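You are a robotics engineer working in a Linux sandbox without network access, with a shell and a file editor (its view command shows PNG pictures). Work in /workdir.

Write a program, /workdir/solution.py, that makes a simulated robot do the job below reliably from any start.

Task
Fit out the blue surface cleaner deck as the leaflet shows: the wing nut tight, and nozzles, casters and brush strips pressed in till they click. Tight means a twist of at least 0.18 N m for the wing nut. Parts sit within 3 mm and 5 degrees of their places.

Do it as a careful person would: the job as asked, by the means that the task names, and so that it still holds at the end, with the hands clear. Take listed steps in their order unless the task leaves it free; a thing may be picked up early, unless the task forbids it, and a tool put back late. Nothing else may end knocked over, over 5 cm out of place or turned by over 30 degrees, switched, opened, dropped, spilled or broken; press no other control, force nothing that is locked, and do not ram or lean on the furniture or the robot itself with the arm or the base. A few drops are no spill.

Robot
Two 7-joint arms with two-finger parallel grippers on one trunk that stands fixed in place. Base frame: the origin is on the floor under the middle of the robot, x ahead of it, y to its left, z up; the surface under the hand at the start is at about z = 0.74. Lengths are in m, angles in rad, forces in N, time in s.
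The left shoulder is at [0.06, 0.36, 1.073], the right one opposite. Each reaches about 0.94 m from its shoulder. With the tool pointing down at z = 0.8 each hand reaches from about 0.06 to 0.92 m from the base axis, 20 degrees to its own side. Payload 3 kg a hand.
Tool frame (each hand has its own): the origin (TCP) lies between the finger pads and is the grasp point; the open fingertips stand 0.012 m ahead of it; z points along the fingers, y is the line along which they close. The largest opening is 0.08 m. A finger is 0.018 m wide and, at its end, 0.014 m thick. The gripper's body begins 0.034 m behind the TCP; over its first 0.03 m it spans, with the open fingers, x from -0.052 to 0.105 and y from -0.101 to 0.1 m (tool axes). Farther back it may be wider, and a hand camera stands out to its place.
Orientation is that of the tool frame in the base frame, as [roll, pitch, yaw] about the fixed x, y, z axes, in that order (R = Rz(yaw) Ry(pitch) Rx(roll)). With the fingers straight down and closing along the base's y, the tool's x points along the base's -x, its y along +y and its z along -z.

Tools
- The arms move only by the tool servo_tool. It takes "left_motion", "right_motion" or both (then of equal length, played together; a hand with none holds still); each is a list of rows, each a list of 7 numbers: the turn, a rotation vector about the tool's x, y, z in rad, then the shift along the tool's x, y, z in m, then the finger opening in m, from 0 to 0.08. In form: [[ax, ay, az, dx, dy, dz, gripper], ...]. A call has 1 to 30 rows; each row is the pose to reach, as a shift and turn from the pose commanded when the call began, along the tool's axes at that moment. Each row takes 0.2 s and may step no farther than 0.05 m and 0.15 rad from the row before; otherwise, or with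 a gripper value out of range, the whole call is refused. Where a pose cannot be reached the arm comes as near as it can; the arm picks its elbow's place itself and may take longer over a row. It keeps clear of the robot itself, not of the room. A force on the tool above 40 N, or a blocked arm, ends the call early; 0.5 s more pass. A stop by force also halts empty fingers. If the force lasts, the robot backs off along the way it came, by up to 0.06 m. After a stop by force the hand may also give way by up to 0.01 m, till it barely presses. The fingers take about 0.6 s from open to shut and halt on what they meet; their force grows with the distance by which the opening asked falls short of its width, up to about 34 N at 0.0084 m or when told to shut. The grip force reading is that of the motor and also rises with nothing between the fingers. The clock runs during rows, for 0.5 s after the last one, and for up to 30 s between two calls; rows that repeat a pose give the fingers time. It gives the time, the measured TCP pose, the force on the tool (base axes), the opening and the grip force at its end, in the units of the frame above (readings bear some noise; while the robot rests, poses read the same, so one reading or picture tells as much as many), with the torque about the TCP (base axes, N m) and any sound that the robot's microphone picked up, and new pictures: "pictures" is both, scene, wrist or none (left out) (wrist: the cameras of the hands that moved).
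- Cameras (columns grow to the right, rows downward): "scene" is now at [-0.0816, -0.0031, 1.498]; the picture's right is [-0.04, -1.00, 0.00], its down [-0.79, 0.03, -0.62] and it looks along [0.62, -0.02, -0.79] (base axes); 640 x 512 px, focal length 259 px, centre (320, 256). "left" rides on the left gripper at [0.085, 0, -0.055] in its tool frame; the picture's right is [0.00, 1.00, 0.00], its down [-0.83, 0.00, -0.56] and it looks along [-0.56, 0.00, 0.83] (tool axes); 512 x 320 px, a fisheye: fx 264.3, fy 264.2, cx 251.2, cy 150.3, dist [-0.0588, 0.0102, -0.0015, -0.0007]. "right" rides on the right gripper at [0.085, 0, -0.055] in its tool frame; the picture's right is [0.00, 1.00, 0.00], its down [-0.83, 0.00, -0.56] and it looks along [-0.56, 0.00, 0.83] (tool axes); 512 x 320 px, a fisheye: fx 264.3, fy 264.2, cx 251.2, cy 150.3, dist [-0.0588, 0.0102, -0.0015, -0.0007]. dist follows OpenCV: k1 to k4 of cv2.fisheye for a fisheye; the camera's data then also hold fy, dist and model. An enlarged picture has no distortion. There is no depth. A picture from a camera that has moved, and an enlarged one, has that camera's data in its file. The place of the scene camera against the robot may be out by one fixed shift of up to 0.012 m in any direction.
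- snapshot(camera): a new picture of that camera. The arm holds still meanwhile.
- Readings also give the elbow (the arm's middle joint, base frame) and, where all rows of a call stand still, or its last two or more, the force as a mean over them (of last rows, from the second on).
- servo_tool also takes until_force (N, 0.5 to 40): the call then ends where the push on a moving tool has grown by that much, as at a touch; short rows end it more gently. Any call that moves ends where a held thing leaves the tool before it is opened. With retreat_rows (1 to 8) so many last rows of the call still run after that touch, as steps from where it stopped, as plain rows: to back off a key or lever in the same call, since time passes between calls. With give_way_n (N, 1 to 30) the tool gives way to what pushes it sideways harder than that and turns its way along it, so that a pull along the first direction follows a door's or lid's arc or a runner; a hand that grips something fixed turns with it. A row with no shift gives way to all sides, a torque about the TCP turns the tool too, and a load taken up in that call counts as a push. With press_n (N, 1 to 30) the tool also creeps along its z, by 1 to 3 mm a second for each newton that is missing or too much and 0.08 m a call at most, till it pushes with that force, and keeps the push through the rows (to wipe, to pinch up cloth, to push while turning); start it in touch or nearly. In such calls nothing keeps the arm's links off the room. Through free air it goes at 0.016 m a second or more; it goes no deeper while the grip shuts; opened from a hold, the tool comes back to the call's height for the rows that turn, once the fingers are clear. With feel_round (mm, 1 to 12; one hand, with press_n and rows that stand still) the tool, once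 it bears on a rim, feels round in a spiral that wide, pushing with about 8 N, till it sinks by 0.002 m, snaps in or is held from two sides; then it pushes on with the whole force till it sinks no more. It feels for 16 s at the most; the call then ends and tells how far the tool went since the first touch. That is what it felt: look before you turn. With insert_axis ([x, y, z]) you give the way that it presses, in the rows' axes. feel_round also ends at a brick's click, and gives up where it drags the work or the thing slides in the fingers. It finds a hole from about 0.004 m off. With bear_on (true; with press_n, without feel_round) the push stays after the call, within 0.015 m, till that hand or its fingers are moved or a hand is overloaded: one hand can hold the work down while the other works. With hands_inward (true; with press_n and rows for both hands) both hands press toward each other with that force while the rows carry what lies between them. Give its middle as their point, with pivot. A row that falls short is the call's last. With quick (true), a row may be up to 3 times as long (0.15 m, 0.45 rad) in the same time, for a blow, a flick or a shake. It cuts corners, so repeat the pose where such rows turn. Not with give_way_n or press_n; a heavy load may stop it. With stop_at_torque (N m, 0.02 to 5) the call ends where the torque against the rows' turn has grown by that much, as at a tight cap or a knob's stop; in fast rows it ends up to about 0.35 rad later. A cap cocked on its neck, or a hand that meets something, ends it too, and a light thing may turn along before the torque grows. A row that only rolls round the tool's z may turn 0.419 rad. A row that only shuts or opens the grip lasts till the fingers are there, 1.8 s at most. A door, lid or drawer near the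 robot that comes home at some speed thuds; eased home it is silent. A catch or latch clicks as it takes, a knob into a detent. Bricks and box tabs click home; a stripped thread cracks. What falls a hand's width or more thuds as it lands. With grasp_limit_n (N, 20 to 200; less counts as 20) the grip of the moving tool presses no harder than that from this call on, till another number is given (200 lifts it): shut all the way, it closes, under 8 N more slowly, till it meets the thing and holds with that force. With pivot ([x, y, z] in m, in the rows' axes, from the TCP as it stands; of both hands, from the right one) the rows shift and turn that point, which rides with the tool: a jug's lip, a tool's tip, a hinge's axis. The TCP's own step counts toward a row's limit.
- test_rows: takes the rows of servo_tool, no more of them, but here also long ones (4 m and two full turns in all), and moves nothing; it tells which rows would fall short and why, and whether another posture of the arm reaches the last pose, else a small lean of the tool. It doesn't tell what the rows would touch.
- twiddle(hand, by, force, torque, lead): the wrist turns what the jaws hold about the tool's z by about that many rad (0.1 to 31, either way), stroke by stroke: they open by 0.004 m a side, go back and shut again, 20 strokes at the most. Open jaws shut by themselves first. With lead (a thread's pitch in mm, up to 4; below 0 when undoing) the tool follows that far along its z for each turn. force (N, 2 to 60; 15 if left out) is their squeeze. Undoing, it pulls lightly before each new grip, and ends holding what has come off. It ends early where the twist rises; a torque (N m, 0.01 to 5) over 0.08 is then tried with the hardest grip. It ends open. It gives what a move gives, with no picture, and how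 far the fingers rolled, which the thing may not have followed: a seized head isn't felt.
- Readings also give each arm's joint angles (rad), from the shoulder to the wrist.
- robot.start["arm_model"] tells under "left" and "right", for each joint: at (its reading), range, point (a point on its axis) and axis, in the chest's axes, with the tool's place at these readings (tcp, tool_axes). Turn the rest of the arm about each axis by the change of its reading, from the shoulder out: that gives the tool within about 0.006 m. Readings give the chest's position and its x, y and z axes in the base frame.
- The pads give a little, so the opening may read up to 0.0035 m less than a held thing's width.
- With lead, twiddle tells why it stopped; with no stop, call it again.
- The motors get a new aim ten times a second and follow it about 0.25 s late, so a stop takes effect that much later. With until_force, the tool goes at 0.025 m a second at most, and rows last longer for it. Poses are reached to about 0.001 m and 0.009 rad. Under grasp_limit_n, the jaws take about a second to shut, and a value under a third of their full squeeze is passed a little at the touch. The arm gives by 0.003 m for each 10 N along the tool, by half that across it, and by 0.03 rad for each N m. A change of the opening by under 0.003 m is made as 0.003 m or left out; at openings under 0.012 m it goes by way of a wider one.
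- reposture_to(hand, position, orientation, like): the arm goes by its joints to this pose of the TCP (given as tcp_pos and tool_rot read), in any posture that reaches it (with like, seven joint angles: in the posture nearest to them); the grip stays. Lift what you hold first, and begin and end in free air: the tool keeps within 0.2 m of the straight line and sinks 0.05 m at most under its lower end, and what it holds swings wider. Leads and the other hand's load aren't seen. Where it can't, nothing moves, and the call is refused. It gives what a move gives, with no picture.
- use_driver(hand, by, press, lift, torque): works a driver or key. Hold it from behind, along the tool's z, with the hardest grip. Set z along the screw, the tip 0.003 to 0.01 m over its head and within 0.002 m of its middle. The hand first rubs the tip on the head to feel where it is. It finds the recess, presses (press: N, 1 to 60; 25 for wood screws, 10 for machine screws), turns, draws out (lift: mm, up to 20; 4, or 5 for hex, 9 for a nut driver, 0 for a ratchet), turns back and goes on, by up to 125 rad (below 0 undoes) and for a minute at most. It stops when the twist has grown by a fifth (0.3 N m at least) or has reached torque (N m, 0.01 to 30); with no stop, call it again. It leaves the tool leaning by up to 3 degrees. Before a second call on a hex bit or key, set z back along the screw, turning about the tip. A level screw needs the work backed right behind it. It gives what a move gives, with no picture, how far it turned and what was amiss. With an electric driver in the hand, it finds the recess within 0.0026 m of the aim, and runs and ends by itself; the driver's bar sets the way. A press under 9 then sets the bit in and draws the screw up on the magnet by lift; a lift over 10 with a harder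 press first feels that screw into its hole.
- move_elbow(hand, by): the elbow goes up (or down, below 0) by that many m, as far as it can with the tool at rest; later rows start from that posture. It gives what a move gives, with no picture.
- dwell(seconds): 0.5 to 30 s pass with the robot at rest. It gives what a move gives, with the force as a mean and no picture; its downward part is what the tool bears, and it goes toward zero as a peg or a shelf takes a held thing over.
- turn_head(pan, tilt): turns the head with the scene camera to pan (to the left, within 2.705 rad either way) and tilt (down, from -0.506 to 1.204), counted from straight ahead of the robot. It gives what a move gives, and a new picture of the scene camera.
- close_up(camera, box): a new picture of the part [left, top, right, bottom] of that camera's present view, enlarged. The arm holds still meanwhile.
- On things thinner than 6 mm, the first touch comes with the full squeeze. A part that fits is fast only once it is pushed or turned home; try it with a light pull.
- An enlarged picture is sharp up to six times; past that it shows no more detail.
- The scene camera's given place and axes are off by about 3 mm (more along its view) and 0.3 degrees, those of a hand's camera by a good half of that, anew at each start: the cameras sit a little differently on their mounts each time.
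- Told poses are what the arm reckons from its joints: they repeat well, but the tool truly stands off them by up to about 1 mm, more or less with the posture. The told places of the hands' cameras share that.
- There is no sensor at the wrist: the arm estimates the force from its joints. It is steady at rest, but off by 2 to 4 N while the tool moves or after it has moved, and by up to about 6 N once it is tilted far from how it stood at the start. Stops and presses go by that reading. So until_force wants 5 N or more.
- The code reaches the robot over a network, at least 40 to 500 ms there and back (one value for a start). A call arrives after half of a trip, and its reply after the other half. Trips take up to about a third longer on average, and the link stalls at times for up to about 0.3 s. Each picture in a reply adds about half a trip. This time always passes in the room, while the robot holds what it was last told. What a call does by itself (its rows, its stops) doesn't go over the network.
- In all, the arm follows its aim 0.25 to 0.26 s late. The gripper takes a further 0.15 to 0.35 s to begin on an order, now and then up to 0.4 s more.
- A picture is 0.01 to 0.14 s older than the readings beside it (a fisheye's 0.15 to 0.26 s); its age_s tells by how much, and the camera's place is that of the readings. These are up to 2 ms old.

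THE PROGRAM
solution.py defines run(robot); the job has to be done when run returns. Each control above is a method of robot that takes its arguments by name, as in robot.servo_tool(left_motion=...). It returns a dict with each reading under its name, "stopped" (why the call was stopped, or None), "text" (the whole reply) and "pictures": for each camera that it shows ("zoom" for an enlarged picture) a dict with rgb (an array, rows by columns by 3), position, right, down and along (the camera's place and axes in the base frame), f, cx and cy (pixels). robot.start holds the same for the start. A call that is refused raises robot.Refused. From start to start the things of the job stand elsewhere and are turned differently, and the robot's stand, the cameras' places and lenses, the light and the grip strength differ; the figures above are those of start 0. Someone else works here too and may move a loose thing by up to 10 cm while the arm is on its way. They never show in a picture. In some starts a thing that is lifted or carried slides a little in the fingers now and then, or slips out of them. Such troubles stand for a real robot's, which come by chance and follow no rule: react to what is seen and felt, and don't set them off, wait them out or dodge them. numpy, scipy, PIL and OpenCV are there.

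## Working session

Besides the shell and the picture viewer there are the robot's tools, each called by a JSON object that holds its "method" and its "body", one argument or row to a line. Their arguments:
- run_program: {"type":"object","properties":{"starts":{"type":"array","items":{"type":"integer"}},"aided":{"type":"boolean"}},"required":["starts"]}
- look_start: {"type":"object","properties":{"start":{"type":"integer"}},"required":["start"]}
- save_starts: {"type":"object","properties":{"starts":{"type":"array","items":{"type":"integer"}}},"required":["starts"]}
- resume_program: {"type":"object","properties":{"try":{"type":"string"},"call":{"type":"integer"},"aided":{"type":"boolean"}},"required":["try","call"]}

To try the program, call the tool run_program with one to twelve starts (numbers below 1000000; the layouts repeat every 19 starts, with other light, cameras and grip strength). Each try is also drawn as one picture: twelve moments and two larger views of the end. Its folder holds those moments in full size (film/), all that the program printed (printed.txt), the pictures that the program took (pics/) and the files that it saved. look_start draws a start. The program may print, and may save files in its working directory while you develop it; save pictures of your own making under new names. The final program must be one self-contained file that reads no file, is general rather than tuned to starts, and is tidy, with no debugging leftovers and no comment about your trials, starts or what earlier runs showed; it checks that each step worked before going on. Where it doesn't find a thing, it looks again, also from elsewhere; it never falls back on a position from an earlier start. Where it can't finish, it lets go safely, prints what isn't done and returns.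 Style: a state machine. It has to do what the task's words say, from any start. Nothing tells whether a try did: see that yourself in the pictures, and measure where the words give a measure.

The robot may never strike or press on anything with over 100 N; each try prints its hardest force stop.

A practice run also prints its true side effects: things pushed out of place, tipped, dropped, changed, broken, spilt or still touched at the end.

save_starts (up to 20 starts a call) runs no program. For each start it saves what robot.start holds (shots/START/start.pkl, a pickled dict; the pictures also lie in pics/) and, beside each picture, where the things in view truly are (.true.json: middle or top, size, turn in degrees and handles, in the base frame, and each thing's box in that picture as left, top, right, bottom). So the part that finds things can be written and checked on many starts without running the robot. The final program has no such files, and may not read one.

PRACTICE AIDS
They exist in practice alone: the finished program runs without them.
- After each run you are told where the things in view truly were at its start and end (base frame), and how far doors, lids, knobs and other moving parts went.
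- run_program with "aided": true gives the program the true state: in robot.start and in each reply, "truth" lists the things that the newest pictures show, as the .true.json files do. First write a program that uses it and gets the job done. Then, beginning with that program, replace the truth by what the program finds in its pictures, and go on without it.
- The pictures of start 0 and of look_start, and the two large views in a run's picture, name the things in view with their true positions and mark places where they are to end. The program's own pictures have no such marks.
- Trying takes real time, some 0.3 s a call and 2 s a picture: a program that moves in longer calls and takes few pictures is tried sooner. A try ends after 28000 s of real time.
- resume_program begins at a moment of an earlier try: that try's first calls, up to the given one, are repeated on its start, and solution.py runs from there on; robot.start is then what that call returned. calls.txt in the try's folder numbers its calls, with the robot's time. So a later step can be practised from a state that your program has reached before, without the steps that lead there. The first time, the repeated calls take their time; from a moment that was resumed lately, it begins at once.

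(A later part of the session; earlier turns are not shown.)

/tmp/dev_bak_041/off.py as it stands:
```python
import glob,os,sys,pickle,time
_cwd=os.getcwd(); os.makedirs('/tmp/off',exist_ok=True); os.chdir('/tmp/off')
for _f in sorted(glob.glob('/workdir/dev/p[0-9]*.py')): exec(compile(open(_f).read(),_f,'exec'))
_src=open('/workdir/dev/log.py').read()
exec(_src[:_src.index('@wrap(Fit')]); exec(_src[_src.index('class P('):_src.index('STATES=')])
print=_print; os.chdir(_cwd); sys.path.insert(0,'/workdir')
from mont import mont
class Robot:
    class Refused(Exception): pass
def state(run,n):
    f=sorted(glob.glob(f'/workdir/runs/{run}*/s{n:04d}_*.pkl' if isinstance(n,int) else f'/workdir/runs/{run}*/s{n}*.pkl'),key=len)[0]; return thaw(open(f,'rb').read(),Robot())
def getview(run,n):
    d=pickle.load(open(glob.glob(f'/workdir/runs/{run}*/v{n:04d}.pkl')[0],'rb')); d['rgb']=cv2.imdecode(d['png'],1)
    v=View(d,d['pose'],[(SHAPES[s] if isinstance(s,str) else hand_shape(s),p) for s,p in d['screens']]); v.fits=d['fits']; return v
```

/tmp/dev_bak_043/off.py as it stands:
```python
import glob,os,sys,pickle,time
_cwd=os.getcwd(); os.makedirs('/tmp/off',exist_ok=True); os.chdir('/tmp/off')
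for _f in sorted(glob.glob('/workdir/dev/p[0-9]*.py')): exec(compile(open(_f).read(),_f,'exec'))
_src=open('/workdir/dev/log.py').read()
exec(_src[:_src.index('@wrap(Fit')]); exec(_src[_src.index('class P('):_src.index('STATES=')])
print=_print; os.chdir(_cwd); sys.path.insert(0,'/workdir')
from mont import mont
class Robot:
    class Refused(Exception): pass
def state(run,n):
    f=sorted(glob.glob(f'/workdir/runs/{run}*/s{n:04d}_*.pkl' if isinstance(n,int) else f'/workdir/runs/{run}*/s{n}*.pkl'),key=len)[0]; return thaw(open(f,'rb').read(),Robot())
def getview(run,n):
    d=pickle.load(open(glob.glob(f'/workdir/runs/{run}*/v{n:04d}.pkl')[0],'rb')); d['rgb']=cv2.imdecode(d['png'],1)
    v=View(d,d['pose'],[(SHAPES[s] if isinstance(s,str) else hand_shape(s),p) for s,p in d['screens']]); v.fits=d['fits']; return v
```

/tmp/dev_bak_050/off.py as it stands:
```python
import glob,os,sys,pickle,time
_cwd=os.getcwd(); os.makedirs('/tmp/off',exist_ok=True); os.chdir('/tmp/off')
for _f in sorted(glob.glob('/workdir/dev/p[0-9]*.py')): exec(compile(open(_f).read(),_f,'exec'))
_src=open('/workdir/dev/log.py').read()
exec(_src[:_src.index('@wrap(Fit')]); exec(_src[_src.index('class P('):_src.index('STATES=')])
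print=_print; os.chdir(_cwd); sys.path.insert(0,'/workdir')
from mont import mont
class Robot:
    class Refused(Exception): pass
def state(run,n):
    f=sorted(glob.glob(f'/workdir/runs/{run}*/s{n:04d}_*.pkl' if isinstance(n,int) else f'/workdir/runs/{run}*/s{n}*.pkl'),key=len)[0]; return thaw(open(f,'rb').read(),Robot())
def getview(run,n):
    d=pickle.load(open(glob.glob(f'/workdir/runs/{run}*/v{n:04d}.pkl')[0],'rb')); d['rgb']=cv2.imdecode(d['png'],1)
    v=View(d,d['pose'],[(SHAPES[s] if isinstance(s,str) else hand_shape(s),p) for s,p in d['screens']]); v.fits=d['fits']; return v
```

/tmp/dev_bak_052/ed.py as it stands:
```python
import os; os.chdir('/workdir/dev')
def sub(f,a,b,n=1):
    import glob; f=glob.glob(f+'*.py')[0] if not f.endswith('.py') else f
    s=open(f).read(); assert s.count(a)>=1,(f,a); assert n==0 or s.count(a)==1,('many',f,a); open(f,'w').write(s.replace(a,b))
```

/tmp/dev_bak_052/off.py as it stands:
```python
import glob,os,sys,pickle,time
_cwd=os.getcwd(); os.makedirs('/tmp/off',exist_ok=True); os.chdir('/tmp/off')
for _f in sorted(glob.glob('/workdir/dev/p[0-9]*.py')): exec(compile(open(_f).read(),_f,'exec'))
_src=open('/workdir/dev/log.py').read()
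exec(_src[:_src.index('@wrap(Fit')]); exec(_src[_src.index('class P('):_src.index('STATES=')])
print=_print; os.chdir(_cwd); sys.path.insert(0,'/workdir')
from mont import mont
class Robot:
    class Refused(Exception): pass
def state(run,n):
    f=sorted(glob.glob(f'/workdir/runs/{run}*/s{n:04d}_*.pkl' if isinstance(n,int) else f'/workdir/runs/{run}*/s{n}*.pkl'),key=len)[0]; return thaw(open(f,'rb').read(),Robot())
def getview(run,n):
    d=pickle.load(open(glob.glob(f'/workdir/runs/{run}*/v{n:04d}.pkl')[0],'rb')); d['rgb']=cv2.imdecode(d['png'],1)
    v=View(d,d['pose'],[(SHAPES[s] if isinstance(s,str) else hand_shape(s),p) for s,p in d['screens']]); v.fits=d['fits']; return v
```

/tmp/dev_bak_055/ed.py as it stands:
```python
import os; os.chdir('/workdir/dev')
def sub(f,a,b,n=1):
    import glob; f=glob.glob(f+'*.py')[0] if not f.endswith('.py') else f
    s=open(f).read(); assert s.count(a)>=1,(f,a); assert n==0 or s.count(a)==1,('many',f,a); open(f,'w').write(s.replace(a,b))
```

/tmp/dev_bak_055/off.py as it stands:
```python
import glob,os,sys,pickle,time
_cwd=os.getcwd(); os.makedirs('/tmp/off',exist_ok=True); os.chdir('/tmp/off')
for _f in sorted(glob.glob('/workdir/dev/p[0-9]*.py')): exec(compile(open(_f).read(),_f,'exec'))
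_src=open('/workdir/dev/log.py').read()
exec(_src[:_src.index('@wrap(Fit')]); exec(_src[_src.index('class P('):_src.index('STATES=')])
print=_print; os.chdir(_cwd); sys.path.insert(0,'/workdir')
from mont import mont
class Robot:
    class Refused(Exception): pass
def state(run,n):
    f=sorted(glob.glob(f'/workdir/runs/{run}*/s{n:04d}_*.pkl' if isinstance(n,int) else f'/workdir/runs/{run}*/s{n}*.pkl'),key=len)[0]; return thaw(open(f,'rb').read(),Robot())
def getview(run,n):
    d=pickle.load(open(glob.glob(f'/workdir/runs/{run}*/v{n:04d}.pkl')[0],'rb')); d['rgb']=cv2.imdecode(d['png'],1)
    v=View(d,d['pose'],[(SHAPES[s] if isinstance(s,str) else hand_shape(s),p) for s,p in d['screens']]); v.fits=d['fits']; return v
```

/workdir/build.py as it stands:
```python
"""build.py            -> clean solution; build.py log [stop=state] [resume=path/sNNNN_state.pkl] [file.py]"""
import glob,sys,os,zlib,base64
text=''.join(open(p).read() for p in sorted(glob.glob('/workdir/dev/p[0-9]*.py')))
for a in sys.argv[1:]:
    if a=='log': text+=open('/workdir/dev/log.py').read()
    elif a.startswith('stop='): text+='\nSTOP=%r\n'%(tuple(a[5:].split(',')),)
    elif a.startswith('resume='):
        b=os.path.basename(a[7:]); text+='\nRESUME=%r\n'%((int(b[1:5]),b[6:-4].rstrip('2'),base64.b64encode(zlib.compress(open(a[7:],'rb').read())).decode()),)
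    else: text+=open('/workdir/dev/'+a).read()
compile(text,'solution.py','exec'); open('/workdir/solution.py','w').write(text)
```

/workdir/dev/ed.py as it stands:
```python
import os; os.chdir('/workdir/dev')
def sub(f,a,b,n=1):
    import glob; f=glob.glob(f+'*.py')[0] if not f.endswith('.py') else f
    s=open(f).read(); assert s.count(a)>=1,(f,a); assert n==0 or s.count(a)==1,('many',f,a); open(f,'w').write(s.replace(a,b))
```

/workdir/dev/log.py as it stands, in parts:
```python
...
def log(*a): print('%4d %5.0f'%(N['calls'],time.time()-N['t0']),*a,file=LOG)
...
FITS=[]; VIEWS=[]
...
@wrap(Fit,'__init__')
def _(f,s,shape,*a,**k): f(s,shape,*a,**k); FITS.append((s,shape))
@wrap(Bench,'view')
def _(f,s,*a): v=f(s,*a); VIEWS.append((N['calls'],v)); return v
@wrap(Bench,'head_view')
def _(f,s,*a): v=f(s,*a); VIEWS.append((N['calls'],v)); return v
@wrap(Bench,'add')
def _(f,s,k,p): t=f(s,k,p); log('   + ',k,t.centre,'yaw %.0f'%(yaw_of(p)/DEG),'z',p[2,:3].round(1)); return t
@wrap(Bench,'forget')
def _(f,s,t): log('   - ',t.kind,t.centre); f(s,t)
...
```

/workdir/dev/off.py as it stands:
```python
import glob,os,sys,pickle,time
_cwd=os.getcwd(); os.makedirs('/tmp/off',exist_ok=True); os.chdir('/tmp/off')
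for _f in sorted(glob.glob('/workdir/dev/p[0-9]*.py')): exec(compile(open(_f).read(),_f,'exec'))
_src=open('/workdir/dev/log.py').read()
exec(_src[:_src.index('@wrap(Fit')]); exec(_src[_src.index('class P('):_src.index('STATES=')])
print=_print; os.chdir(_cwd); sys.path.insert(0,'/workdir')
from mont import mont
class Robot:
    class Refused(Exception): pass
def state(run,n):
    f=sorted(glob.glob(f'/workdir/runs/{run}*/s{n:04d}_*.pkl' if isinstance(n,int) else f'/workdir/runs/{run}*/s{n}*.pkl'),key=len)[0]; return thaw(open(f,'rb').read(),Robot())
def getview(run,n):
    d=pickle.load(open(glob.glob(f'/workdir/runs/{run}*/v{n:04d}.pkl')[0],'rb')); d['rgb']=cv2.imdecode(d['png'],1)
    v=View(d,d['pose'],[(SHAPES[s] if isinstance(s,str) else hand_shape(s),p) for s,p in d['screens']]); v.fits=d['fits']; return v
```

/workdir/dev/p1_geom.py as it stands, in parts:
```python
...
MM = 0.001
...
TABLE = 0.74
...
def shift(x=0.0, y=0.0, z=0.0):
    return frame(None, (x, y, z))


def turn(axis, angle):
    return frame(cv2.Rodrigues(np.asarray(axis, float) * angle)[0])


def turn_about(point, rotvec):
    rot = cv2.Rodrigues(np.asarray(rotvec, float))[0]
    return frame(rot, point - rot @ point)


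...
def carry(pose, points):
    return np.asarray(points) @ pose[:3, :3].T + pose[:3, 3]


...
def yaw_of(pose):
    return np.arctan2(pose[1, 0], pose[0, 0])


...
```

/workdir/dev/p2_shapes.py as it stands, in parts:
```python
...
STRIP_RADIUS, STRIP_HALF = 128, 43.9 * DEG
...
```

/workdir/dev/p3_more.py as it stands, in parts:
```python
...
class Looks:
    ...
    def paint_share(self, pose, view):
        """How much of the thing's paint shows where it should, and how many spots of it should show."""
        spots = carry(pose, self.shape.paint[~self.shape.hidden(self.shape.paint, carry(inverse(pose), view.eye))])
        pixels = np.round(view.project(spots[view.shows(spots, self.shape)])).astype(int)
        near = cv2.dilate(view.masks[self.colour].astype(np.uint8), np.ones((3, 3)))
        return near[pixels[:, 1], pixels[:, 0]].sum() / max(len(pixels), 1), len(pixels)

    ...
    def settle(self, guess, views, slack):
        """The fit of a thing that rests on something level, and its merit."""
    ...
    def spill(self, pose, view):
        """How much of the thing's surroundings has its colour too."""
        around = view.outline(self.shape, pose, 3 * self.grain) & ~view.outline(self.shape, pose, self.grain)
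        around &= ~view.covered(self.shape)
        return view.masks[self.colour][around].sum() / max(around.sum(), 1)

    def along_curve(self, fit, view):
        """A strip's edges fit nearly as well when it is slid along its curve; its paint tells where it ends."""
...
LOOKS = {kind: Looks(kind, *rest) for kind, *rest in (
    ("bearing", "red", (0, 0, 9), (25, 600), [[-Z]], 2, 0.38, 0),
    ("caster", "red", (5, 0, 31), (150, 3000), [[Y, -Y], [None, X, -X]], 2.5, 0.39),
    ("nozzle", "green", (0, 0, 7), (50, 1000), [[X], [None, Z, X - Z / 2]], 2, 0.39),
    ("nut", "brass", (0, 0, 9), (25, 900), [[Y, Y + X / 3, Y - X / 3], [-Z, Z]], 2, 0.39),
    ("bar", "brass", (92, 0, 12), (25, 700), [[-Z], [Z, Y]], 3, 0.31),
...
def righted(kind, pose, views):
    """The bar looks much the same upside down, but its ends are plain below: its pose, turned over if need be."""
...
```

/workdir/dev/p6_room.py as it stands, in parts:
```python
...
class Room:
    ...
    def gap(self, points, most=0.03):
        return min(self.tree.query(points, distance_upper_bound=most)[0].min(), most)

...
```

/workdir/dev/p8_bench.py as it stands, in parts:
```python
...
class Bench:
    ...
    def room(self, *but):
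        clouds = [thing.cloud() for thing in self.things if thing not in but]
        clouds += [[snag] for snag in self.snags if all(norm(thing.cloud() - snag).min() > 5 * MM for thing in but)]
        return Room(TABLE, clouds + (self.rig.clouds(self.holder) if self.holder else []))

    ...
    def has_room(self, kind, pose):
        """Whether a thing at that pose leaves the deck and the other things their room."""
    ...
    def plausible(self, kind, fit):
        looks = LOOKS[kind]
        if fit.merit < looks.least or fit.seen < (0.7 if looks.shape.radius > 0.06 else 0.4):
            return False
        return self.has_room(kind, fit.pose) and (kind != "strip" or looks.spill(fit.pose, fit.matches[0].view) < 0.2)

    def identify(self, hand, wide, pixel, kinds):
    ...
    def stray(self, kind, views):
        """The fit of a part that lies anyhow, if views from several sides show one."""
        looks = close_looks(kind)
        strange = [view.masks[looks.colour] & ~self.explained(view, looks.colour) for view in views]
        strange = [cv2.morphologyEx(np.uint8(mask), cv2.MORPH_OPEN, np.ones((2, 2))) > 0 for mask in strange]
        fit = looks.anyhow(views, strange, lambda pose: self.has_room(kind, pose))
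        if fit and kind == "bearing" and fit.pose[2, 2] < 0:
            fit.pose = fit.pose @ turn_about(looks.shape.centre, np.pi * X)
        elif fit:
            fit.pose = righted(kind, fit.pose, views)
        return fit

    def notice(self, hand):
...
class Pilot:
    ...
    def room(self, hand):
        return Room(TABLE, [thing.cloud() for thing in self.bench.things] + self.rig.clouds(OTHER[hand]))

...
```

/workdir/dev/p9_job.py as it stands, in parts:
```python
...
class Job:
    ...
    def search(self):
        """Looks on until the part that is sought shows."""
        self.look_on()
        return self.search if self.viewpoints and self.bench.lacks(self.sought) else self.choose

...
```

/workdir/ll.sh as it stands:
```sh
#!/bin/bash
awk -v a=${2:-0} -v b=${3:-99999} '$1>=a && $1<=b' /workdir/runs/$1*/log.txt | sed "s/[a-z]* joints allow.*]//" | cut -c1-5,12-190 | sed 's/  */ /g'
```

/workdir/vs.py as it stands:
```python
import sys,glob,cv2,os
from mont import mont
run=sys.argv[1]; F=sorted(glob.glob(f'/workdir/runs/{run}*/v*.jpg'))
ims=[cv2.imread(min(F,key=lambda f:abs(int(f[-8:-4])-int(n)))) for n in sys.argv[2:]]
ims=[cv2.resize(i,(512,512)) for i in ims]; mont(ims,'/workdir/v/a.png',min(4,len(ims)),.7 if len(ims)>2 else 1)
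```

```bash
cd /workdir; sort -k2 -n /tmp/mem.txt | tail -2; ls runs/060_start505 runs/060_start505/pics | head -20; grep -vE "s (servo_tool|close_up|reposture_to|turn_head)$" runs/060_start505/calls.txt | head; ./ll.sh 056_start45 657 691 | grep -E "==|view|\+ |\- |until" | cut -c1-170
```

```text
07:58:24 1387 305/29.5 273/24.1 221/18.2 
07:53:08 1457 357/28.7 356/21.3 235/21.0 
runs/060_start505:
calls.txt
film
film.png
pics
printed.txt
solution.py

runs/060_start505/pics:
000_left.json
000_left.png
000_right.json
000_right.png
000_scene.json
000_scene.png
001_zoom.json
001_zoom.png
002_zoom.json
002_zoom.png
003_zoom.json
 657 == lay_down
 663 servo r {'until_force': 6} dt 2.4 [0.6329, -0.332, 0.7711] F [0.3, 0.1, 2.1] Tz -0.08 w 0.0076 j7 1.011 
 665 - strip [ 0.677 -0.278 0.758]
 665 == choose
 665 == search
 671 view 670 strip 0.79/0.79/1.00 leaflet 0.44/0.77/0.29 [ 0.677 -0.285 0.758]
 671 view 671 strip 0.69/0.69/1.00 [ 0.681 -0.279 0.758]
 671 == search
 673 view 673 
 675 view 675 
 677 view 677 backing 0.51/0.51/1.00 [ 0.66 -0.305 0.761]
 681 view 681 
 683 view 683 
 685 + strip [ 0.674 -0.28 0.764] yaw 141 z [0.1 0. 1. ]
 685 view 685 backing 0.57/0.57/1.00 [ 0.674 -0.281 0.765]
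 685 == choose
 685 == pick strip right tilt 1 cost 0.5 at [0.647, -0.29, 0.777] spot [126.0, 24.0, 20.0] w 8 
 687 view 687 backing 0.50/0.50/1.00 [ 0.674 -0.28 0.764]
 689 servo r {'until_force': 10} dt 1.9 [0.6471, -0.2903, 0.7769] F [-0.8, 1.9, -0.3] Tz 0.05 w 0.024 j7 -0.721 
 690 - strip [ 0.674 -0.28 0.764]
 691 == route
 691 == seat strip right tilt 6 cost 0.9 at [0.339, -0.044, 0.838] spot [126.0, 24.0, 20.0] w 8 grep: warning: stray \ before -
```

```bash
cd /workdir; python vs.py 056_start45 670 671 687; cat > /tmp/t7.py <<'E'
exec(open('/workdir/dev/off.py').read())
np.set_printoptions(precision=3,suppress=True,linewidth=200)
L=LOOKS['strip']
for n in (670,671,687):
    v=getview('056_start45',n); v.known=[]
    pose=getview('056_start45',671).fits[0][1]
    for al in range(-20,21,5):
        f=L.settle(pose@turn(Z,al/STRIP_RADIUS),[v],6*MM)
        print(n,al,carry(f.pose,L.shape.centre),'merit %.2f score %.2f seen %.2f paint %.2f spill %.2f'%(f.merit,f.score,f.seen,L.paint_share(f.pose,v)[0],L.spill(f.pose,v)))
E
python /tmp/t7.py
```

```text
670 -20 [ 0.693 -0.268  0.758] merit 0.68 score 0.68 seen 1.00 paint 0.86 spill 0.06
670 -15 [ 0.691 -0.27   0.758] merit 0.69 score 0.69 seen 1.00 paint 0.86 spill 0.05
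670 -10 [ 0.687 -0.273  0.758] merit 0.72 score 0.72 seen 1.00 paint 0.89 spill 0.03
670 -5 [ 0.683 -0.278  0.758] merit 0.76 score 0.76 seen 1.00 paint 0.93 spill 0.03
670 0 [ 0.682 -0.28   0.758] merit 0.77 score 0.77 seen 1.00 paint 0.93 spill 0.03
670 5 [ 0.679 -0.283  0.758] merit 0.79 score 0.79 seen 1.00 paint 0.95 spill 0.02
670 10 [ 0.676 -0.287  0.758] merit 0.79 score 0.79 seen 1.00 paint 0.93 spill 0.03
670 15 [ 0.673 -0.29   0.758] merit 0.75 score 0.75 seen 1.00 paint 0.91 spill 0.02
670 20 [ 0.671 -0.294  0.758] merit 0.79 score 0.79 seen 1.00 paint 0.88 spill 0.04
671 -20 [ 0.694 -0.266  0.758] merit 0.62 score 0.62 seen 1.00 paint 0.85 spill 0.05
671 -15 [ 0.69  -0.269  0.758] merit 0.61 score 0.61 seen 1.00 paint 0.87 spill 0.05
671 -10 [ 0.686 -0.273  0.758] merit 0.63 score 0.63 seen 1.00 paint 0.90 spill 0.03
671 -5 [ 0.683 -0.277  0.758] merit 0.64 score 0.64 seen 1.00 paint 0.93 spill 0.02
671 0 [ 0.681 -0.279  0.758] merit 0.69 score 0.69 seen 1.00 paint 0.94 spill 0.02
671 5 [ 0.678 -0.282  0.758] merit 0.69 score 0.69 seen 1.00 paint 0.93 spill 0.02
671 10 [ 0.676 -0.285  0.758] merit 0.70 score 0.70 seen 1.00 paint 0.94 spill 0.02
671 15 [ 0.673 -0.289  0.758] merit 0.65 score 0.65 seen 1.00 paint 0.91 spill 0.03
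671 20 [ 0.671 -0.292  0.758] merit 0.60 score 0.60 seen 1.00 paint 0.89 spill 0.04
687 -20 [ 0.692 -0.266  0.758] merit 0.35 score 0.35 seen 1.00 paint 0.81 spill 0.29
687 -15 [ 0.691 -0.267  0.758] merit 0.32 score 0.32 seen 1.00 paint 0.82 spill 0.28
687 -10 [ 0.688 -0.27   0.758] merit 0.36 score 0.36 seen 1.00 paint 0.81 spill 0.27
687 -5 [ 0.684 -0.274  0.758] merit 0.37 score 0.37 seen 1.00 paint 0.83 spill 0.25
687 0 [ 0.683 -0.276  0.758] merit 0.35 score 0.35 seen 1.00 paint 0.81 spill 0.23
687 5 [ 0.678 -0.282  0.758] merit 0.42 score 0.42 seen 1.00 paint 0.83 spill 0.21
687 10 [ 0.677 -0.284  0.758] merit 0.32 score 0.32 seen 1.00 paint 0.84 spill 0.19
687 15 [ 0.674 -0.288  0.758] merit 0.26 score 0.26 seen 1.00 paint 0.81 spill 0.20
687 20 [ 0.671 -0.293  0.758] merit 0.23 score 0.23 seen 1.00 paint 0.75 spill 0.20
```

View /workdir/v/a.png

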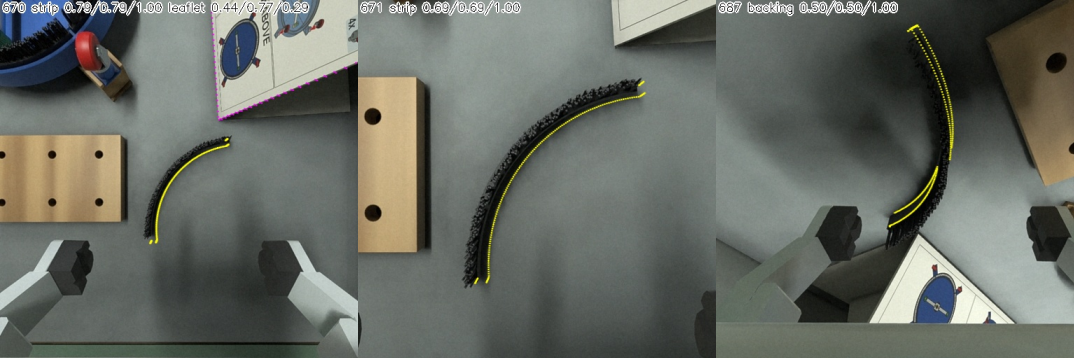

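```bash
cd /workdir; grep -E "\+ +(strip|bar) " runs/05[0-9]_*/log.txt | grep -vE "0\.758\] yaw|0\.749\] yaw" | sed 's/runs.//; s/.log.txt://; s/  */ /g' | cut -c1-120 | head -50; grep -n "0.758" /dev/null; cat > /tmp/t8.py <<'E'
exec(open('/workdir/dev/off.py').read())
import re
np.set_printoptions(precision=3,suppress=True,linewidth=200)
L=LOOKS['strip']
for run in sys.argv[1:]:
  for d in sorted(glob.glob(f'/workdir/runs/{run}*')):
    name=os.path.basename(d)
    if not os.path.exists(d+'/log.txt'): continue
    for l in open(d+'/log.txt'):
        m=re.search(r'view (\d+) strip ([\d.]+)/',l)
        if not m or not 0.52<float(m.group(2))<0.76: continue
        n=int(m.group(1)); v=getview(name,n); v.known=[]
        pose=[f for f in v.fits if f[0]=='strip'][0][1]
        if v.eye[2]<0.93: continue
        f=L.along_curve(L.settle(pose,[v],3*MM),v)
        print(name,n,'m%.2f p%.2f s%.2f seen%.2f'%(f.merit,L.paint_share(f.pose,v)[0],L.spill(f.pose,v),f.seen),carry(f.pose,L.shape.centre),'%.1f'%f.pose[2,2],flush=True)
E
python /tmp/t8.py 05 | head -60
```

```text
050_start42 543 1993 + strip [0.778 0.176 0.76 ] yaw 59 z [ 0. -0. 1.]
050_start44 673 2870 + strip [0.655 0.335 0.763] yaw 48 z [-1. -0.1 0. ]
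051_start29 659 2076 + strip [0.459 0.162 0.759] yaw 62 z [-0. 0. 1.]
053_start31 624 1379 + strip [0.495 0.219 0.762] yaw 97 z [0. 0. 1.]
055_start37 137 305 + bar [ 0.442 -0.056 0.796] yaw -37 z [-0. 0. 1.]
055_start37 161 356 + bar [ 0.442 -0.056 0.796] yaw 143 z [ 0. -0. 1.]
055_start37 808 1951 + strip [ 0.409 -0.024 0.808] yaw 94 z [-1. -0.1 -0. ]
055_start37 832 2021 + strip [ 0.402 -0.02 0.808] yaw -91 z [-1. 0.1 -0. ]
055_start37 955 2307 + strip [ 0.395 -0.016 0.807] yaw 175 z [-0. -0. 1.]
055_start371045 2522 + strip [ 0.569 -0.211 0.776] yaw -80 z [ 0.4 -0.1 0.9]
055_start39 195 454 + bar [ 0.526 -0.015 0.795] yaw 172 z [-0. -0. 1.]
055_start45 135 361 + bar [ 0.43 -0.006 0.812] yaw 124 z [0.2 0. 1. ]
055_start45 868 2471 + strip [0.425 0.003 0.807] yaw 85 z [-1. -0.1 -0. ]
055_start45 906 2592 + strip [ 0.676 -0.275 0.762] yaw 89 z [-1. -0.1 0. ]
055_start45 983 2811 + strip [ 0.512 -0.006 0.808] yaw 108 z [-1. 0.2 0. ]
055_start451017 2912 + strip [0.509 0.213 0.762] yaw 12 z [-1. 0.1 0. ]
055_start451064 3030 + strip [0.501 0.212 0.763] yaw 27 z [-1. 0.1 -0. ]
056_start33 680 1400 + strip [0.512 0.212 0.76 ] yaw -120 z [-0. -0. 1.]
056_start34 34 90 + bar [ 0.468 -0.503 0.748] yaw 125 z [-0. 0. 1.]
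056_start45 685 1780 + strip [ 0.674 -0.28 0.764] yaw 141 z [0.1 0. 1. ]
059_start50 709 1809 + strip [0.493 0.185 0.759] yaw 93 z [0. 0. 1.]
059_start52 510 1158 + strip [0.459 0.22 0.76 ] yaw 101 z [0. 0. 1.]
059_start52 628 1504 + strip [0.52 0.208 0.76 ] yaw -115 z [-0. -0. 1.]
059_start53 33 82 + bar [ 0.47 -0.504 0.748] yaw 125 z [ 0. -0. 1.]
059_start53 628 1743 + strip [0.56 0.287 0.759] yaw 91 z [-0. 0. 1.]
050_start38 32 m0.49 p0.50 s0.26 seen1.00 [ 0.246 -0.22   0.761] -0.1
050_start38 33 m0.53 p0.48 s0.32 seen1.00 [ 0.232 -0.196  0.761] -0.0
050_start40 30 m0.68 p0.44 s0.28 seen0.47 [ 0.286 -0.262  0.761] -0.0
050_start40 38 m0.62 p0.34 s0.15 seen0.49 [ 0.843 -0.213  0.758] 1.0
050_start42 21 m0.66 p0.96 s0.00 seen0.35 [0.666 0.264 0.758] 1.0
050_start42 507 m0.65 p0.91 s0.00 seen1.00 [0.812 0.343 0.758] 1.0
050_start42 528 m0.70 p0.92 s0.00 seen1.00 [0.778 0.175 0.758] 1.0
050_start42 529 m0.65 p0.89 s0.00 seen0.96 [0.776 0.175 0.758] 1.0
050_start43 20 m0.74 p0.96 s0.00 seen0.41 [0.51  0.191 0.758] 1.0
050_start43 32 m0.70 p0.51 s0.26 seen0.51 [ 0.288 -0.261  0.761] -0.0
050_start44 37 m0.59 p0.65 s0.15 seen0.52 [ 0.914 -0.102  0.758] 1.0
051_start29 646 m0.78 p0.89 s0.01 seen1.00 [0.459 0.162 0.758] 1.0
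052_start30 20 m0.71 p0.96 s0.18 seen0.39 [0.546 0.285 0.758] 1.0
052_start31 33 m0.53 p0.54 s0.27 seen1.00 [ 0.246 -0.217  0.761] -0.1
052_start31 34 m0.54 p0.47 s0.24 seen1.00 [ 0.234 -0.197  0.761] -0.0
053_start31 610 m0.81 p0.93 s0.01 seen1.00 [0.499 0.218 0.758] 1.0
053_start31 611 m0.63 p0.92 s0.00 seen1.00 [0.503 0.217 0.758] 1.0
053_start35 20 m0.54 p0.96 s0.00 seen0.36 [0.585 0.265 0.758] 1.0
055_start36 32 m0.53 p0.50 s0.28 seen1.00 [ 0.243 -0.212  0.761] -0.1
055_start37 46 m0.61 p1.00 s0.00 seen0.35 [0.458 0.419 0.758] 1.0
055_start37 899 m0.58 p0.28 s0.25 seen0.87 [0.686 0.565 0.761] -0.0
055_start37 900 m0.53 p0.29 s0.26 seen0.96 [0.686 0.58  0.761] -0.0
055_start37 906 m0.61 p0.85 s0.09 seen0.62 [0.693 0.538 0.761] -0.0
055_start37 907 m0.52 p0.78 s0.11 seen0.63 [0.693 0.538 0.761] -0.0
055_start37 909 m0.53 p0.81 s0.28 seen0.74 [0.69  0.544 0.761] -0.0
055_start39 19 m0.62 p0.65 s0.54 seen0.48 [0.462 0.304 0.758] 1.0
055_start45 21 m0.64 p0.96 s0.00 seen0.39 [0.434 0.352 0.758] 1.0
055_start45 893 m0.73 p0.74 s0.11 seen1.00 [ 0.676 -0.28   0.761] -0.0
055_start45 1005 m0.68 p0.88 s0.10 seen1.00 [0.507 0.212 0.761] -0.0
055_start45 1052 m0.66 p0.73 s0.08 seen1.00 [0.493 0.208 0.761] -0.0
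056_start33 39 m0.45 p0.62 s0.06 seen0.94 [ 0.746 -0.149  0.758] 1.0
056_start33 667 m0.73 p0.95 s0.00 seen1.00 [0.512 0.214 0.758] 1.0
056_start37 45 m0.66 p0.95 s0.00 seen0.34 [0.458 0.42  0.758] 1.0
056_start37 50 m0.73 p0.84 s0.00 seen1.00 [0.56  0.329 0.758] 1.0
056_start45 671 m0.69 p0.93 s0.02 seen1.00 [ 0.681 -0.279  0.758] 1.0
058_start48 32 m0.58 p0.59 s0.27 seen1.00 [ 0.244 -0.213  0.761] -0.1
058_start48 33 m0.55 p0.43 s0.25 seen1.00 [ 0.235 -0.197  0.761] -0.0
058_start48 618 m0.77 p0.84 s0.01 seen1.00 [0.457 0.16  0.758] 1.0
058_start49 20 m0.74 p0.95 s0.13 seen0.42 [0.549 0.285 0.758] 1.0
059_start51 21 m0.74 p0.92 s0.12 seen0.61 [0.561 0.241 0.758] 1.0
059_start51 22 m0.57 p0.84 s0.13 seen0.31 [0.518 0.314 0.761] -0.0
059_start52 615 m0.70 p0.96 s0.00 seen1.00 [0.513 0.213 0.758] 1.0
```

```bash
cd /workdir/dev; python - <<'E'
from ed import *
sub('p8','''        looks = LOOKS[kind]
        if fit.merit < looks.least or fit.seen < (0.7 if looks.shape.radius > 0.06 else 0.4):
            return False
        return self.has_room(kind, fit.pose) and (kind != "strip" or looks.spill(fit.pose, fit.matches[0].view) < 0.2)
''','''        """Whether a fit counts.  Shadows pass for a strip's edges, but not for its thin black bow on a light ground."""
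        looks, view = LOOKS[kind], fit.matches[0].view
        spill = looks.spill(fit.pose, view) if kind == "strip" else 0
        plain = kind == "strip" and looks.paint_share(fit.pose, view)[0] - spill > 0.82
        return (fit.merit > looks.least - 0.15 * plain and fit.seen > (0.7 if looks.shape.radius > 0.06 else 0.4)
                and spill < 0.2 and self.has_room(kind, fit.pose))
''')
sub('p8','''        if fit and kind == "bearing" and fit.pose[2, 2] < 0:
            fit.pose = fit.pose @ turn_about(looks.shape.centre, np.pi * X)
        elif fit:
            fit.pose = righted(kind, fit.pose, views)
        return fit
''','''        if not fit:
            return None
        cloud = carry(fit.pose, looks.shape.cloud)
        if kind == "bearing" and fit.pose[2, 2] < 0:
            fit.pose = fit.pose @ turn_about(looks.shape.centre, np.pi * X)
        elif kind == "strip" and fit.pose[2, 2] > 0.98 and cloud[:, 2].min() < TABLE + 0.01 and self.room().gap(cloud) > 8 * MM:
            standing = shift(*fit.pose[:2, 3], TABLE) @ turn(Z, yaw_of(fit.pose))
            fit.pose = LOOKS[kind].settle(standing, views, 12 * MM).pose
        fit.pose = righted(kind, fit.pose, views)
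        return fit
''')
E
cd ..; cat > /tmp/t9.py <<'E'
exec(open('/workdir/dev/off.py').read())
np.set_printoptions(precision=4,suppress=True,linewidth=200)
L=LOOKS['strip']
for run,n in (('056_start45',685),('053_start31',624),('059_start52',510),('059_start52',628),('059_start50',709),('056_start33',680),('059_start53',628)):
    ns=sorted(int(os.path.basename(f)[1:5]) for f in glob.glob(f'/workdir/runs/{run}/v*.pkl'))
    ns=[k for k in ns if k<=n][-3:]
    views=[getview(run,k) for k in ns]
    pose=views[-1].fits[0][1]
    st=shift(*pose[:2,3],TABLE)@turn(Z,yaw_of(pose))
    f=L.settle(st,views,12*MM)
    print(run,ns,carry(pose,L.shape.centre),'->',carry(f.pose,L.shape.centre),'%.2f'%f.merit,['%.2f/%.2f'%(L.paint_share(pose,v)[0],L.paint_share(f.pose,v)[0]) for v in views])
E
python /tmp/t9.py; python build.py log
```

```text
056_start45 [681, 683, 685] [ 0.6737 -0.2805  0.7646] -> [ 0.6752 -0.2787  0.758 ] 0.70 ['0.90/0.98', '0.86/0.95', '0.98/1.00']
053_start31 [620, 622, 624] [0.4946 0.2191 0.7619] -> [0.4981 0.2199 0.7581] 0.55 ['0.89/0.97', '0.91/0.95', '0.92/0.96']
059_start52 [506, 508, 510] [0.4592 0.2199 0.7603] -> [0.459  0.2198 0.7582] 0.60 ['0.93/0.99', '0.83/0.84', '0.89/0.89']
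059_start52 [624, 626, 628] [0.5199 0.208  0.7597] -> [0.5205 0.2077 0.7583] 0.76 ['0.90/0.91', '0.91/0.90', '0.90/0.93']
059_start50 [705, 707, 709] [0.4932 0.1845 0.7592] -> [0.4927 0.1844 0.7582] 0.60 ['0.87/0.86', '0.77/0.78', '0.80/0.83']
056_start33 [676, 678, 680] [0.5119 0.212  0.7602] -> [0.5122 0.2122 0.7582] 0.69 ['0.95/0.97', '0.95/0.95', '0.96/0.96']
059_start53 [624, 626, 628] [0.56   0.2873 0.7595] -> [0.5602 0.287  0.7581] 0.75 ['0.92/0.93', '0.90/0.89', '0.94/0.96']
```

```bash
cd /workdir/dev; python - <<'E'
from ed import *
sub('log.py',"def _(f,s,shape,*a,**k): f(s,shape,*a,**k); FITS.append((s,shape))","""def _(f,s,shape,*a,**k):
    f(s,shape,*a,**k); FITS.append((s,shape))
    if len(FITS)>260:
        keep={}
        for g,sh in FITS[:-110]:
            key=(id(sh),id(g.matches[0].view) if g.matches else 0); q=getattr(g,'merit',g.score)
            if key not in keep or q>keep[key][0]: keep[key]=(q,g,sh)
        FITS[:-110]=[b[1:] for b in keep.values()]""")
E
cd ..; python build.py log; pkill -f "seq 1 100"; (for i in $(seq 1 70); do echo "$(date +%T) $(free -m | awk '/Mem/{print $3}') $(ps -eo rss,pcpu,comm --sort=-rss | sed -n 2,4p | awk '{printf "%d/%s ", $1/1024,$2}')"; sleep 45; done > /tmp/mem2.txt 2>&1 &)
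```

```text
(no output)
```

{"method": "run_program", "body": {
  "starts": [505,501,506,507,508]
}}

```text
start 505: the program ran to its end; ended at 1428 s after 662 calls; force stops 0; side effects: none; picture: runs/061_start505/film.png
truly, at the start (base frame, m): ball bearing middle [0.44, -0.265, 0.744], turned 85.0 degrees; spray bar middle [0.648, -0.377, 0.749], turned 177.0 degrees; wing nut middle [0.395, -0.073, 0.747], turned 75.0 degrees; cleaner nozzle middle [0.737, -0.155, 0.75], turned 108.0 degrees; cleaner nozzle middle [0.441, -0.33, 0.75], turned 139.0 degrees; stem caster middle [0.822, -0.307, 0.753], turned -157.0 degrees; stem caster middle [0.653, -0.455, 0.753], turned 93.0 degrees; stem caster middle [0.767, -0.061, 0.753], turned -159.0 degrees; stem caster middle [0.484, -0.454, 0.753], turned -9.0 degrees; brush strip middle [0.468, 0.442, 0.758], turned -173.0 degrees; brush strip middle [0.505, 0.201, 0.758], turned -174.0 degrees; brush strip middle [0.547, 0.282, 0.758], turned 3.0 degrees; brush strip middle [0.481, 0.352, 0.758], turned 0.0 degrees; parts block middle [0.595, -0.275, 0.751], turned -90.0 degrees; cleaner deck middle [0.565, -0.02, 0.79], turned -90.0 degrees; new piston middle [0.53, 0.515, 0.772], turned -90.0 degrees
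truly, at the end (base frame, m): ball bearing middle [0.565, -0.02, 0.796], turned 58.0 degrees; spray bar middle [0.565, -0.02, 0.81], turned -90.0 degrees; wing nut middle [0.565, -0.02, 0.827], turned 105.0 degrees; cleaner nozzle middle [0.565, 0.072, 0.82], turned 168.0 degrees; cleaner nozzle middle [0.565, -0.112, 0.82], turned -128.0 degrees; stem caster middle [0.447, -0.142, 0.82], turned -89.0 degrees; stem caster middle [0.682, -0.142, 0.82], turned -90.0 degrees; stem caster middle [0.447, 0.092, 0.82], turned -90.0 degrees; stem caster middle [0.682, 0.093, 0.82], turned -90.0 degrees; brush strip middle [0.565, 0.091, 0.827], turned 0.0 degrees; brush strip middle [0.454, -0.02, 0.827], turned 90.0 degrees; brush strip middle [0.675, -0.02, 0.827], turned -89.0 degrees; brush strip middle [0.565, -0.131, 0.827], turned 180.0 degrees; pressure knob middle [0.59, 0.68, 0.825], turned -90.0 degrees; ceramic plunger middle [0.251, -0.94, 0.76], turned -180.0 degrees; new piston middle [0.53, 0.515, 0.772], turned -90.0 degrees
bearing fitted
bar fitted
nut fitted
nozzle fitted
pick: the nozzle has slipped out of the right hand
pick: the nozzle lies otherwise than it seemed
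nozzle fitted
caster fitted
caster fitted
caster fitted
hand_over: the caster has slid in the fingers
caster fitted
strip fitted
strip fitted
strip fitted
strip fitted
all parts are fitted

start 501: the program ran to its end; ended at 1738 s after 641 calls; force stops 0; side effects: none; picture: runs/061_start501/film.png
truly, at the start (base frame, m): ball bearing middle [0.581, -0.378, 0.744], turned -90.0 degrees; spray bar middle [0.402, -0.455, 0.749], turned -157.0 degrees; wing nut middle [0.304, -0.188, 0.747], turned 30.0 degrees; cleaner nozzle middle [0.635, -0.291, 0.75], turned 117.0 degrees; cleaner nozzle middle [0.299, -0.252, 0.75], turned -172.0 degrees; stem caster middle [0.337, -0.323, 0.753], turned -86.0 degrees; stem caster middle [0.391, -0.204, 0.753], turned -63.0 degrees; stem caster middle [0.651, -0.084, 0.753], turned 89.0 degrees; stem caster middle [0.653, -0.223, 0.753], turned -66.0 degrees; brush strip middle [0.368, 0.175, 0.758], turned -12.0 degrees; brush strip middle [0.47, 0.438, 0.758], turned -11.0 degrees; brush strip middle [0.355, 0.26, 0.758], turned -2.0 degrees; brush strip middle [0.435, 0.351, 0.758], turned -7.0 degrees; parts block middle [0.495, -0.275, 0.751], turned -90.0 degrees; cleaner deck middle [0.465, -0.02, 0.79], turned -90.0 degrees; leaflet middle [0.817, 0.025, 0.873], turned -87.0 degrees
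truly, at the end (base frame, m): ball bearing middle [0.465, -0.02, 0.796], turned -166.0 degrees; spray bar middle [0.465, -0.02, 0.81], turned -90.0 degrees; wing nut middle [0.465, -0.02, 0.827], turned 8.0 degrees; cleaner nozzle middle [0.466, 0.072, 0.82], turned 150.0 degrees; cleaner nozzle middle [0.465, -0.112, 0.82], turned -150.0 degrees; stem caster middle [0.582, -0.142, 0.82], turned -89.0 degrees; stem caster middle [0.348, 0.093, 0.82], turned -90.0 degrees; stem caster middle [0.347, -0.142, 0.82], turned -90.0 degrees; stem caster middle [0.583, 0.092, 0.82], turned -90.0 degrees; brush strip middle [0.354, -0.02, 0.827], turned 89.0 degrees; brush strip middle [0.465, -0.131, 0.827], turned 180.0 degrees; brush strip middle [0.576, -0.02, 0.827], turned -90.0 degrees; brush strip middle [0.465, 0.091, 0.827], turned -1.0 degrees; pressure knob middle [0.49, 0.68, 0.825], turned -90.0 degrees; new piston middle [0.43, 0.515, 0.772], turned -90.0 degrees; piston collar middle [0.43, 0.515, 0.747], turned -90.0 degrees
bearing fitted
bar fitted
pick: the nut lies otherwise than it seemed
nut fitted
nozzle fitted
nozzle fitted
caster fitted
caster fitted
caster fitted
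caster fitted
strip fitted
strip fitted
strip fitted
pick: the left arm finds no clear way
strip fitted
all parts are fitted

start 506: the program ran to its end; ended at 1618 s after 656 calls; force stops 0; side effects: none; picture: runs/061_start506/film.png
truly, at the start (base frame, m): ball bearing middle [0.389, -0.02, 0.744], turned 101.0 degrees; spray bar middle [0.491, -0.448, 0.749], turned 20.0 degrees; wing nut middle [0.328, -0.258, 0.747], turned -130.0 degrees; cleaner nozzle middle [0.593, -0.246, 0.75], turned -83.0 degrees; cleaner nozzle middle [0.703, -0.367, 0.75], turned 93.0 degrees; stem caster middle [0.393, -0.281, 0.753], turned 112.0 degrees; stem caster middle [0.388, -0.351, 0.753], turned -78.0 degrees; stem caster middle [0.695, -0.265, 0.753], turned 38.0 degrees; stem caster middle [0.312, -0.182, 0.753], turned -57.0 degrees; brush strip middle [0.518, 0.117, 0.758], turned 1.0 degrees; brush strip middle [0.51, 0.188, 0.758], turned 0.0 degrees; brush strip middle [0.553, 0.267, 0.758], turned 16.0 degrees; brush strip middle [0.544, 0.379, 0.758], turned -166.0 degrees; cleaner deck middle [0.515, -0.07, 0.79], turned -90.0 degrees; parts block middle [0.545, -0.325, 0.751], turned -90.0 degrees; leaflet middle [0.83, 0.001, 0.873], turned -93.0 degrees
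truly, at the end (base frame, m): ball bearing middle [0.515, -0.07, 0.796], turned 148.0 degrees; spray bar middle [0.515, -0.07, 0.81], turned 90.0 degrees; wing nut middle [0.515, -0.07, 0.827], turned 33.0 degrees; cleaner nozzle middle [0.515, -0.162, 0.82], turned -151.0 degrees; cleaner nozzle middle [0.516, 0.022, 0.82], turned -30.0 degrees; stem caster middle [0.632, -0.193, 0.82], turned -90.0 degrees; stem caster middle [0.633, 0.042, 0.82], turned -90.0 degrees; stem caster middle [0.398, -0.192, 0.82], turned -90.0 degrees; stem caster middle [0.398, 0.043, 0.82], turned -90.0 degrees; brush strip middle [0.405, -0.07, 0.827], turned 90.0 degrees; brush strip middle [0.515, -0.181, 0.827], turned 180.0 degrees; brush strip middle [0.515, 0.041, 0.827], turned 0.0 degrees; brush strip middle [0.626, -0.07, 0.827], turned -90.0 degrees; pressure knob middle [0.54, 0.63, 0.825], turned -90.0 degrees; scrap tray middle [0.51, 0.83, 0.753], turned -90.0 degrees; new piston middle [0.48, 0.465, 0.772], turned -90.0 degrees
bearing fitted
bar fitted
nut fitted
nozzle fitted
nozzle fitted
caster fitted
caster fitted
caster fitted
caster fitted
strip fitted
strip fitted
strip fitted
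pick: the fingers did not get hold of the strip
seat: the strip has slid in the fingers
strip fitted
all parts are fitted

start 507: the program did not end by itself; ended at 61 s after 33 calls; force stops 0; side effects: none; picture: runs/061_start507/film.png
truly, at the start (base frame, m): ball bearing middle [0.623, -0.448, 0.744], turned -123.0 degrees; spray bar middle [0.58, -0.395, 0.749], turned 0.0 degrees; cleaner nozzle middle [0.565, -0.187, 0.75], turned -88.0 degrees; cleaner nozzle middle [0.4, -0.21, 0.75], turned 151.0 degrees; stem caster middle [0.512, -0.464, 0.753], turned 63.0 degrees; stem caster middle [0.507, -0.362, 0.753], turned 89.0 degrees; stem caster middle [0.776, -0.27, 0.753], turned 19.0 degrees; stem caster middle [0.42, -0.301, 0.753], turned -137.0 degrees; brush strip middle [0.53, 0.166, 0.758], turned 2.0 degrees; brush strip middle [0.56, 0.238, 0.758], turned 0.0 degrees; brush strip middle [0.523, 0.316, 0.758], turned 14.0 degrees; brush strip middle [0.634, 0.418, 0.758], turned 178.0 degrees; cleaner deck middle [0.565, -0.02, 0.79], turned -90.0 degrees; parts block middle [0.595, -0.275, 0.751], turned -90.0 degrees
truly, at the end (base frame, m): ball bearing middle [0.623, -0.448, 0.744], turned -123.0 degrees; spray bar middle [0.58, -0.395, 0.749], turned 0.0 degrees; wing nut middle [0.738, -0.12, 0.747], turned 104.0 degrees; cleaner nozzle middle [0.565, -0.187, 0.75], turned -88.0 degrees; cleaner nozzle middle [0.4, -0.21, 0.75], turned 151.0 degrees; stem caster middle [0.512, -0.464, 0.753], turned 63.0 degrees; stem caster middle [0.507, -0.362, 0.753], turned 89.0 degrees; stem caster middle [0.776, -0.27, 0.753], turned 19.0 degrees; stem caster middle [0.42, -0.301, 0.753], turned -137.0 degrees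; brush strip middle [0.53, 0.166, 0.758], turned 2.0 degrees; brush strip middle [0.56, 0.238, 0.758], turned 0.0 degrees; brush strip middle [0.523, 0.316, 0.758], turned 14.0 degrees; brush strip middle [0.634, 0.418, 0.758], turned 178.0 degrees; cleaner deck middle [0.565, -0.02, 0.79], turned -90.0 degrees; pressure knob middle [0.59, 0.68, 0.825], turned -90.0 degrees; parts block middle [0.595, -0.275, 0.751], turned -90.0 degrees

start 508: the program ran to its end; ended at 2262 s after 809 calls; force stops 1, the hardest at 40 N; side effects: none; picture: runs/061_start508/film.png
truly, at the start (base frame, m): ball bearing middle [0.328, -0.219, 0.744], turned 43.0 degrees; spray bar middle [0.578, -0.397, 0.749], turned 178.0 degrees; wing nut middle [0.428, -0.381, 0.747], turned -82.0 degrees; cleaner nozzle middle [0.274, 0.056, 0.75], turned -89.0 degrees; cleaner nozzle middle [0.273, -0.22, 0.75], turned 57.0 degrees; stem caster middle [0.334, -0.312, 0.753], turned -43.0 degrees; stem caster middle [0.655, -0.342, 0.753], turned -106.0 degrees; stem caster middle [0.619, -0.258, 0.753], turned 134.0 degrees; stem caster middle [0.442, -0.458, 0.753], turned 78.0 degrees; brush strip middle [0.443, 0.178, 0.758], turned -179.0 degrees; brush strip middle [0.46, 0.238, 0.758], turned 0.0 degrees; brush strip middle [0.46, 0.288, 0.758], turned 0.0 degrees; brush strip middle [0.46, 0.37, 0.758], turned 21.0 degrees; cleaner deck middle [0.465, -0.02, 0.79], turned -90.0 degrees; leaflet middle [0.755, 0.059, 0.873], turned -83.0 degrees; parts block middle [0.495, -0.275, 0.751], turned -90.0 degrees
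truly, at the end (base frame, m): ball bearing middle [0.493, 0.025, 0.793], turned 137.0 degrees; spray bar middle [0.493, 0.022, 0.806], turned -162.0 degrees; wing nut middle [0.493, 0.019, 0.823], turned -65.0 degrees; cleaner nozzle middle [0.58, 0.048, 0.823], turned -140.0 degrees; cleaner nozzle middle [0.406, -0.008, 0.811], turned 154.0 degrees; stem caster middle [0.635, -0.057, 0.805], turned -162.0 degrees; stem caster middle [0.412, -0.126, 0.788], turned -162.0 degrees; stem caster middle [0.565, 0.164, 0.845], turned -162.0 degrees; stem caster middle [0.341, 0.095, 0.828], turned -162.0 degrees; brush strip middle [0.443, 0.178, 0.758], turned -179.0 degrees; brush strip middle [0.46, 0.238, 0.758], turned 0.0 degrees; brush strip middle [0.46, 0.288, 0.758], turned 0.0 degrees; brush strip middle [0.46, 0.37, 0.758], turned 21.0 degrees; pressure knob middle [0.49, 0.68, 0.825], turned -90.0 degrees; new piston middle [0.43, 0.515, 0.772], turned -90.0 degrees; piston collar middle [0.43, 0.515, 0.747], turned -90.0 degrees
bearing fitted
bar fitted
pick: the nut is not where it was
nut fitted
nozzle fitted
nozzle fitted
caster fitted
caster fitted
caster fitted
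seat: the caster does not show in its place
seat: the caster has slipped out of the right hand
seat: the caster has slid in the fingers
lay_down: the right hand did not get where it was sent
seat: the caster has slid in the fingers
seat: the caster has slid in the fingers
seat: the caster has slid in the fingers
lay_down: the caster has slipped out of the right hand
pick: the fingers did not get hold of the caster
lay_down: the caster has slipped out of the right hand
not done: caster, strip, strip, strip, strip
```

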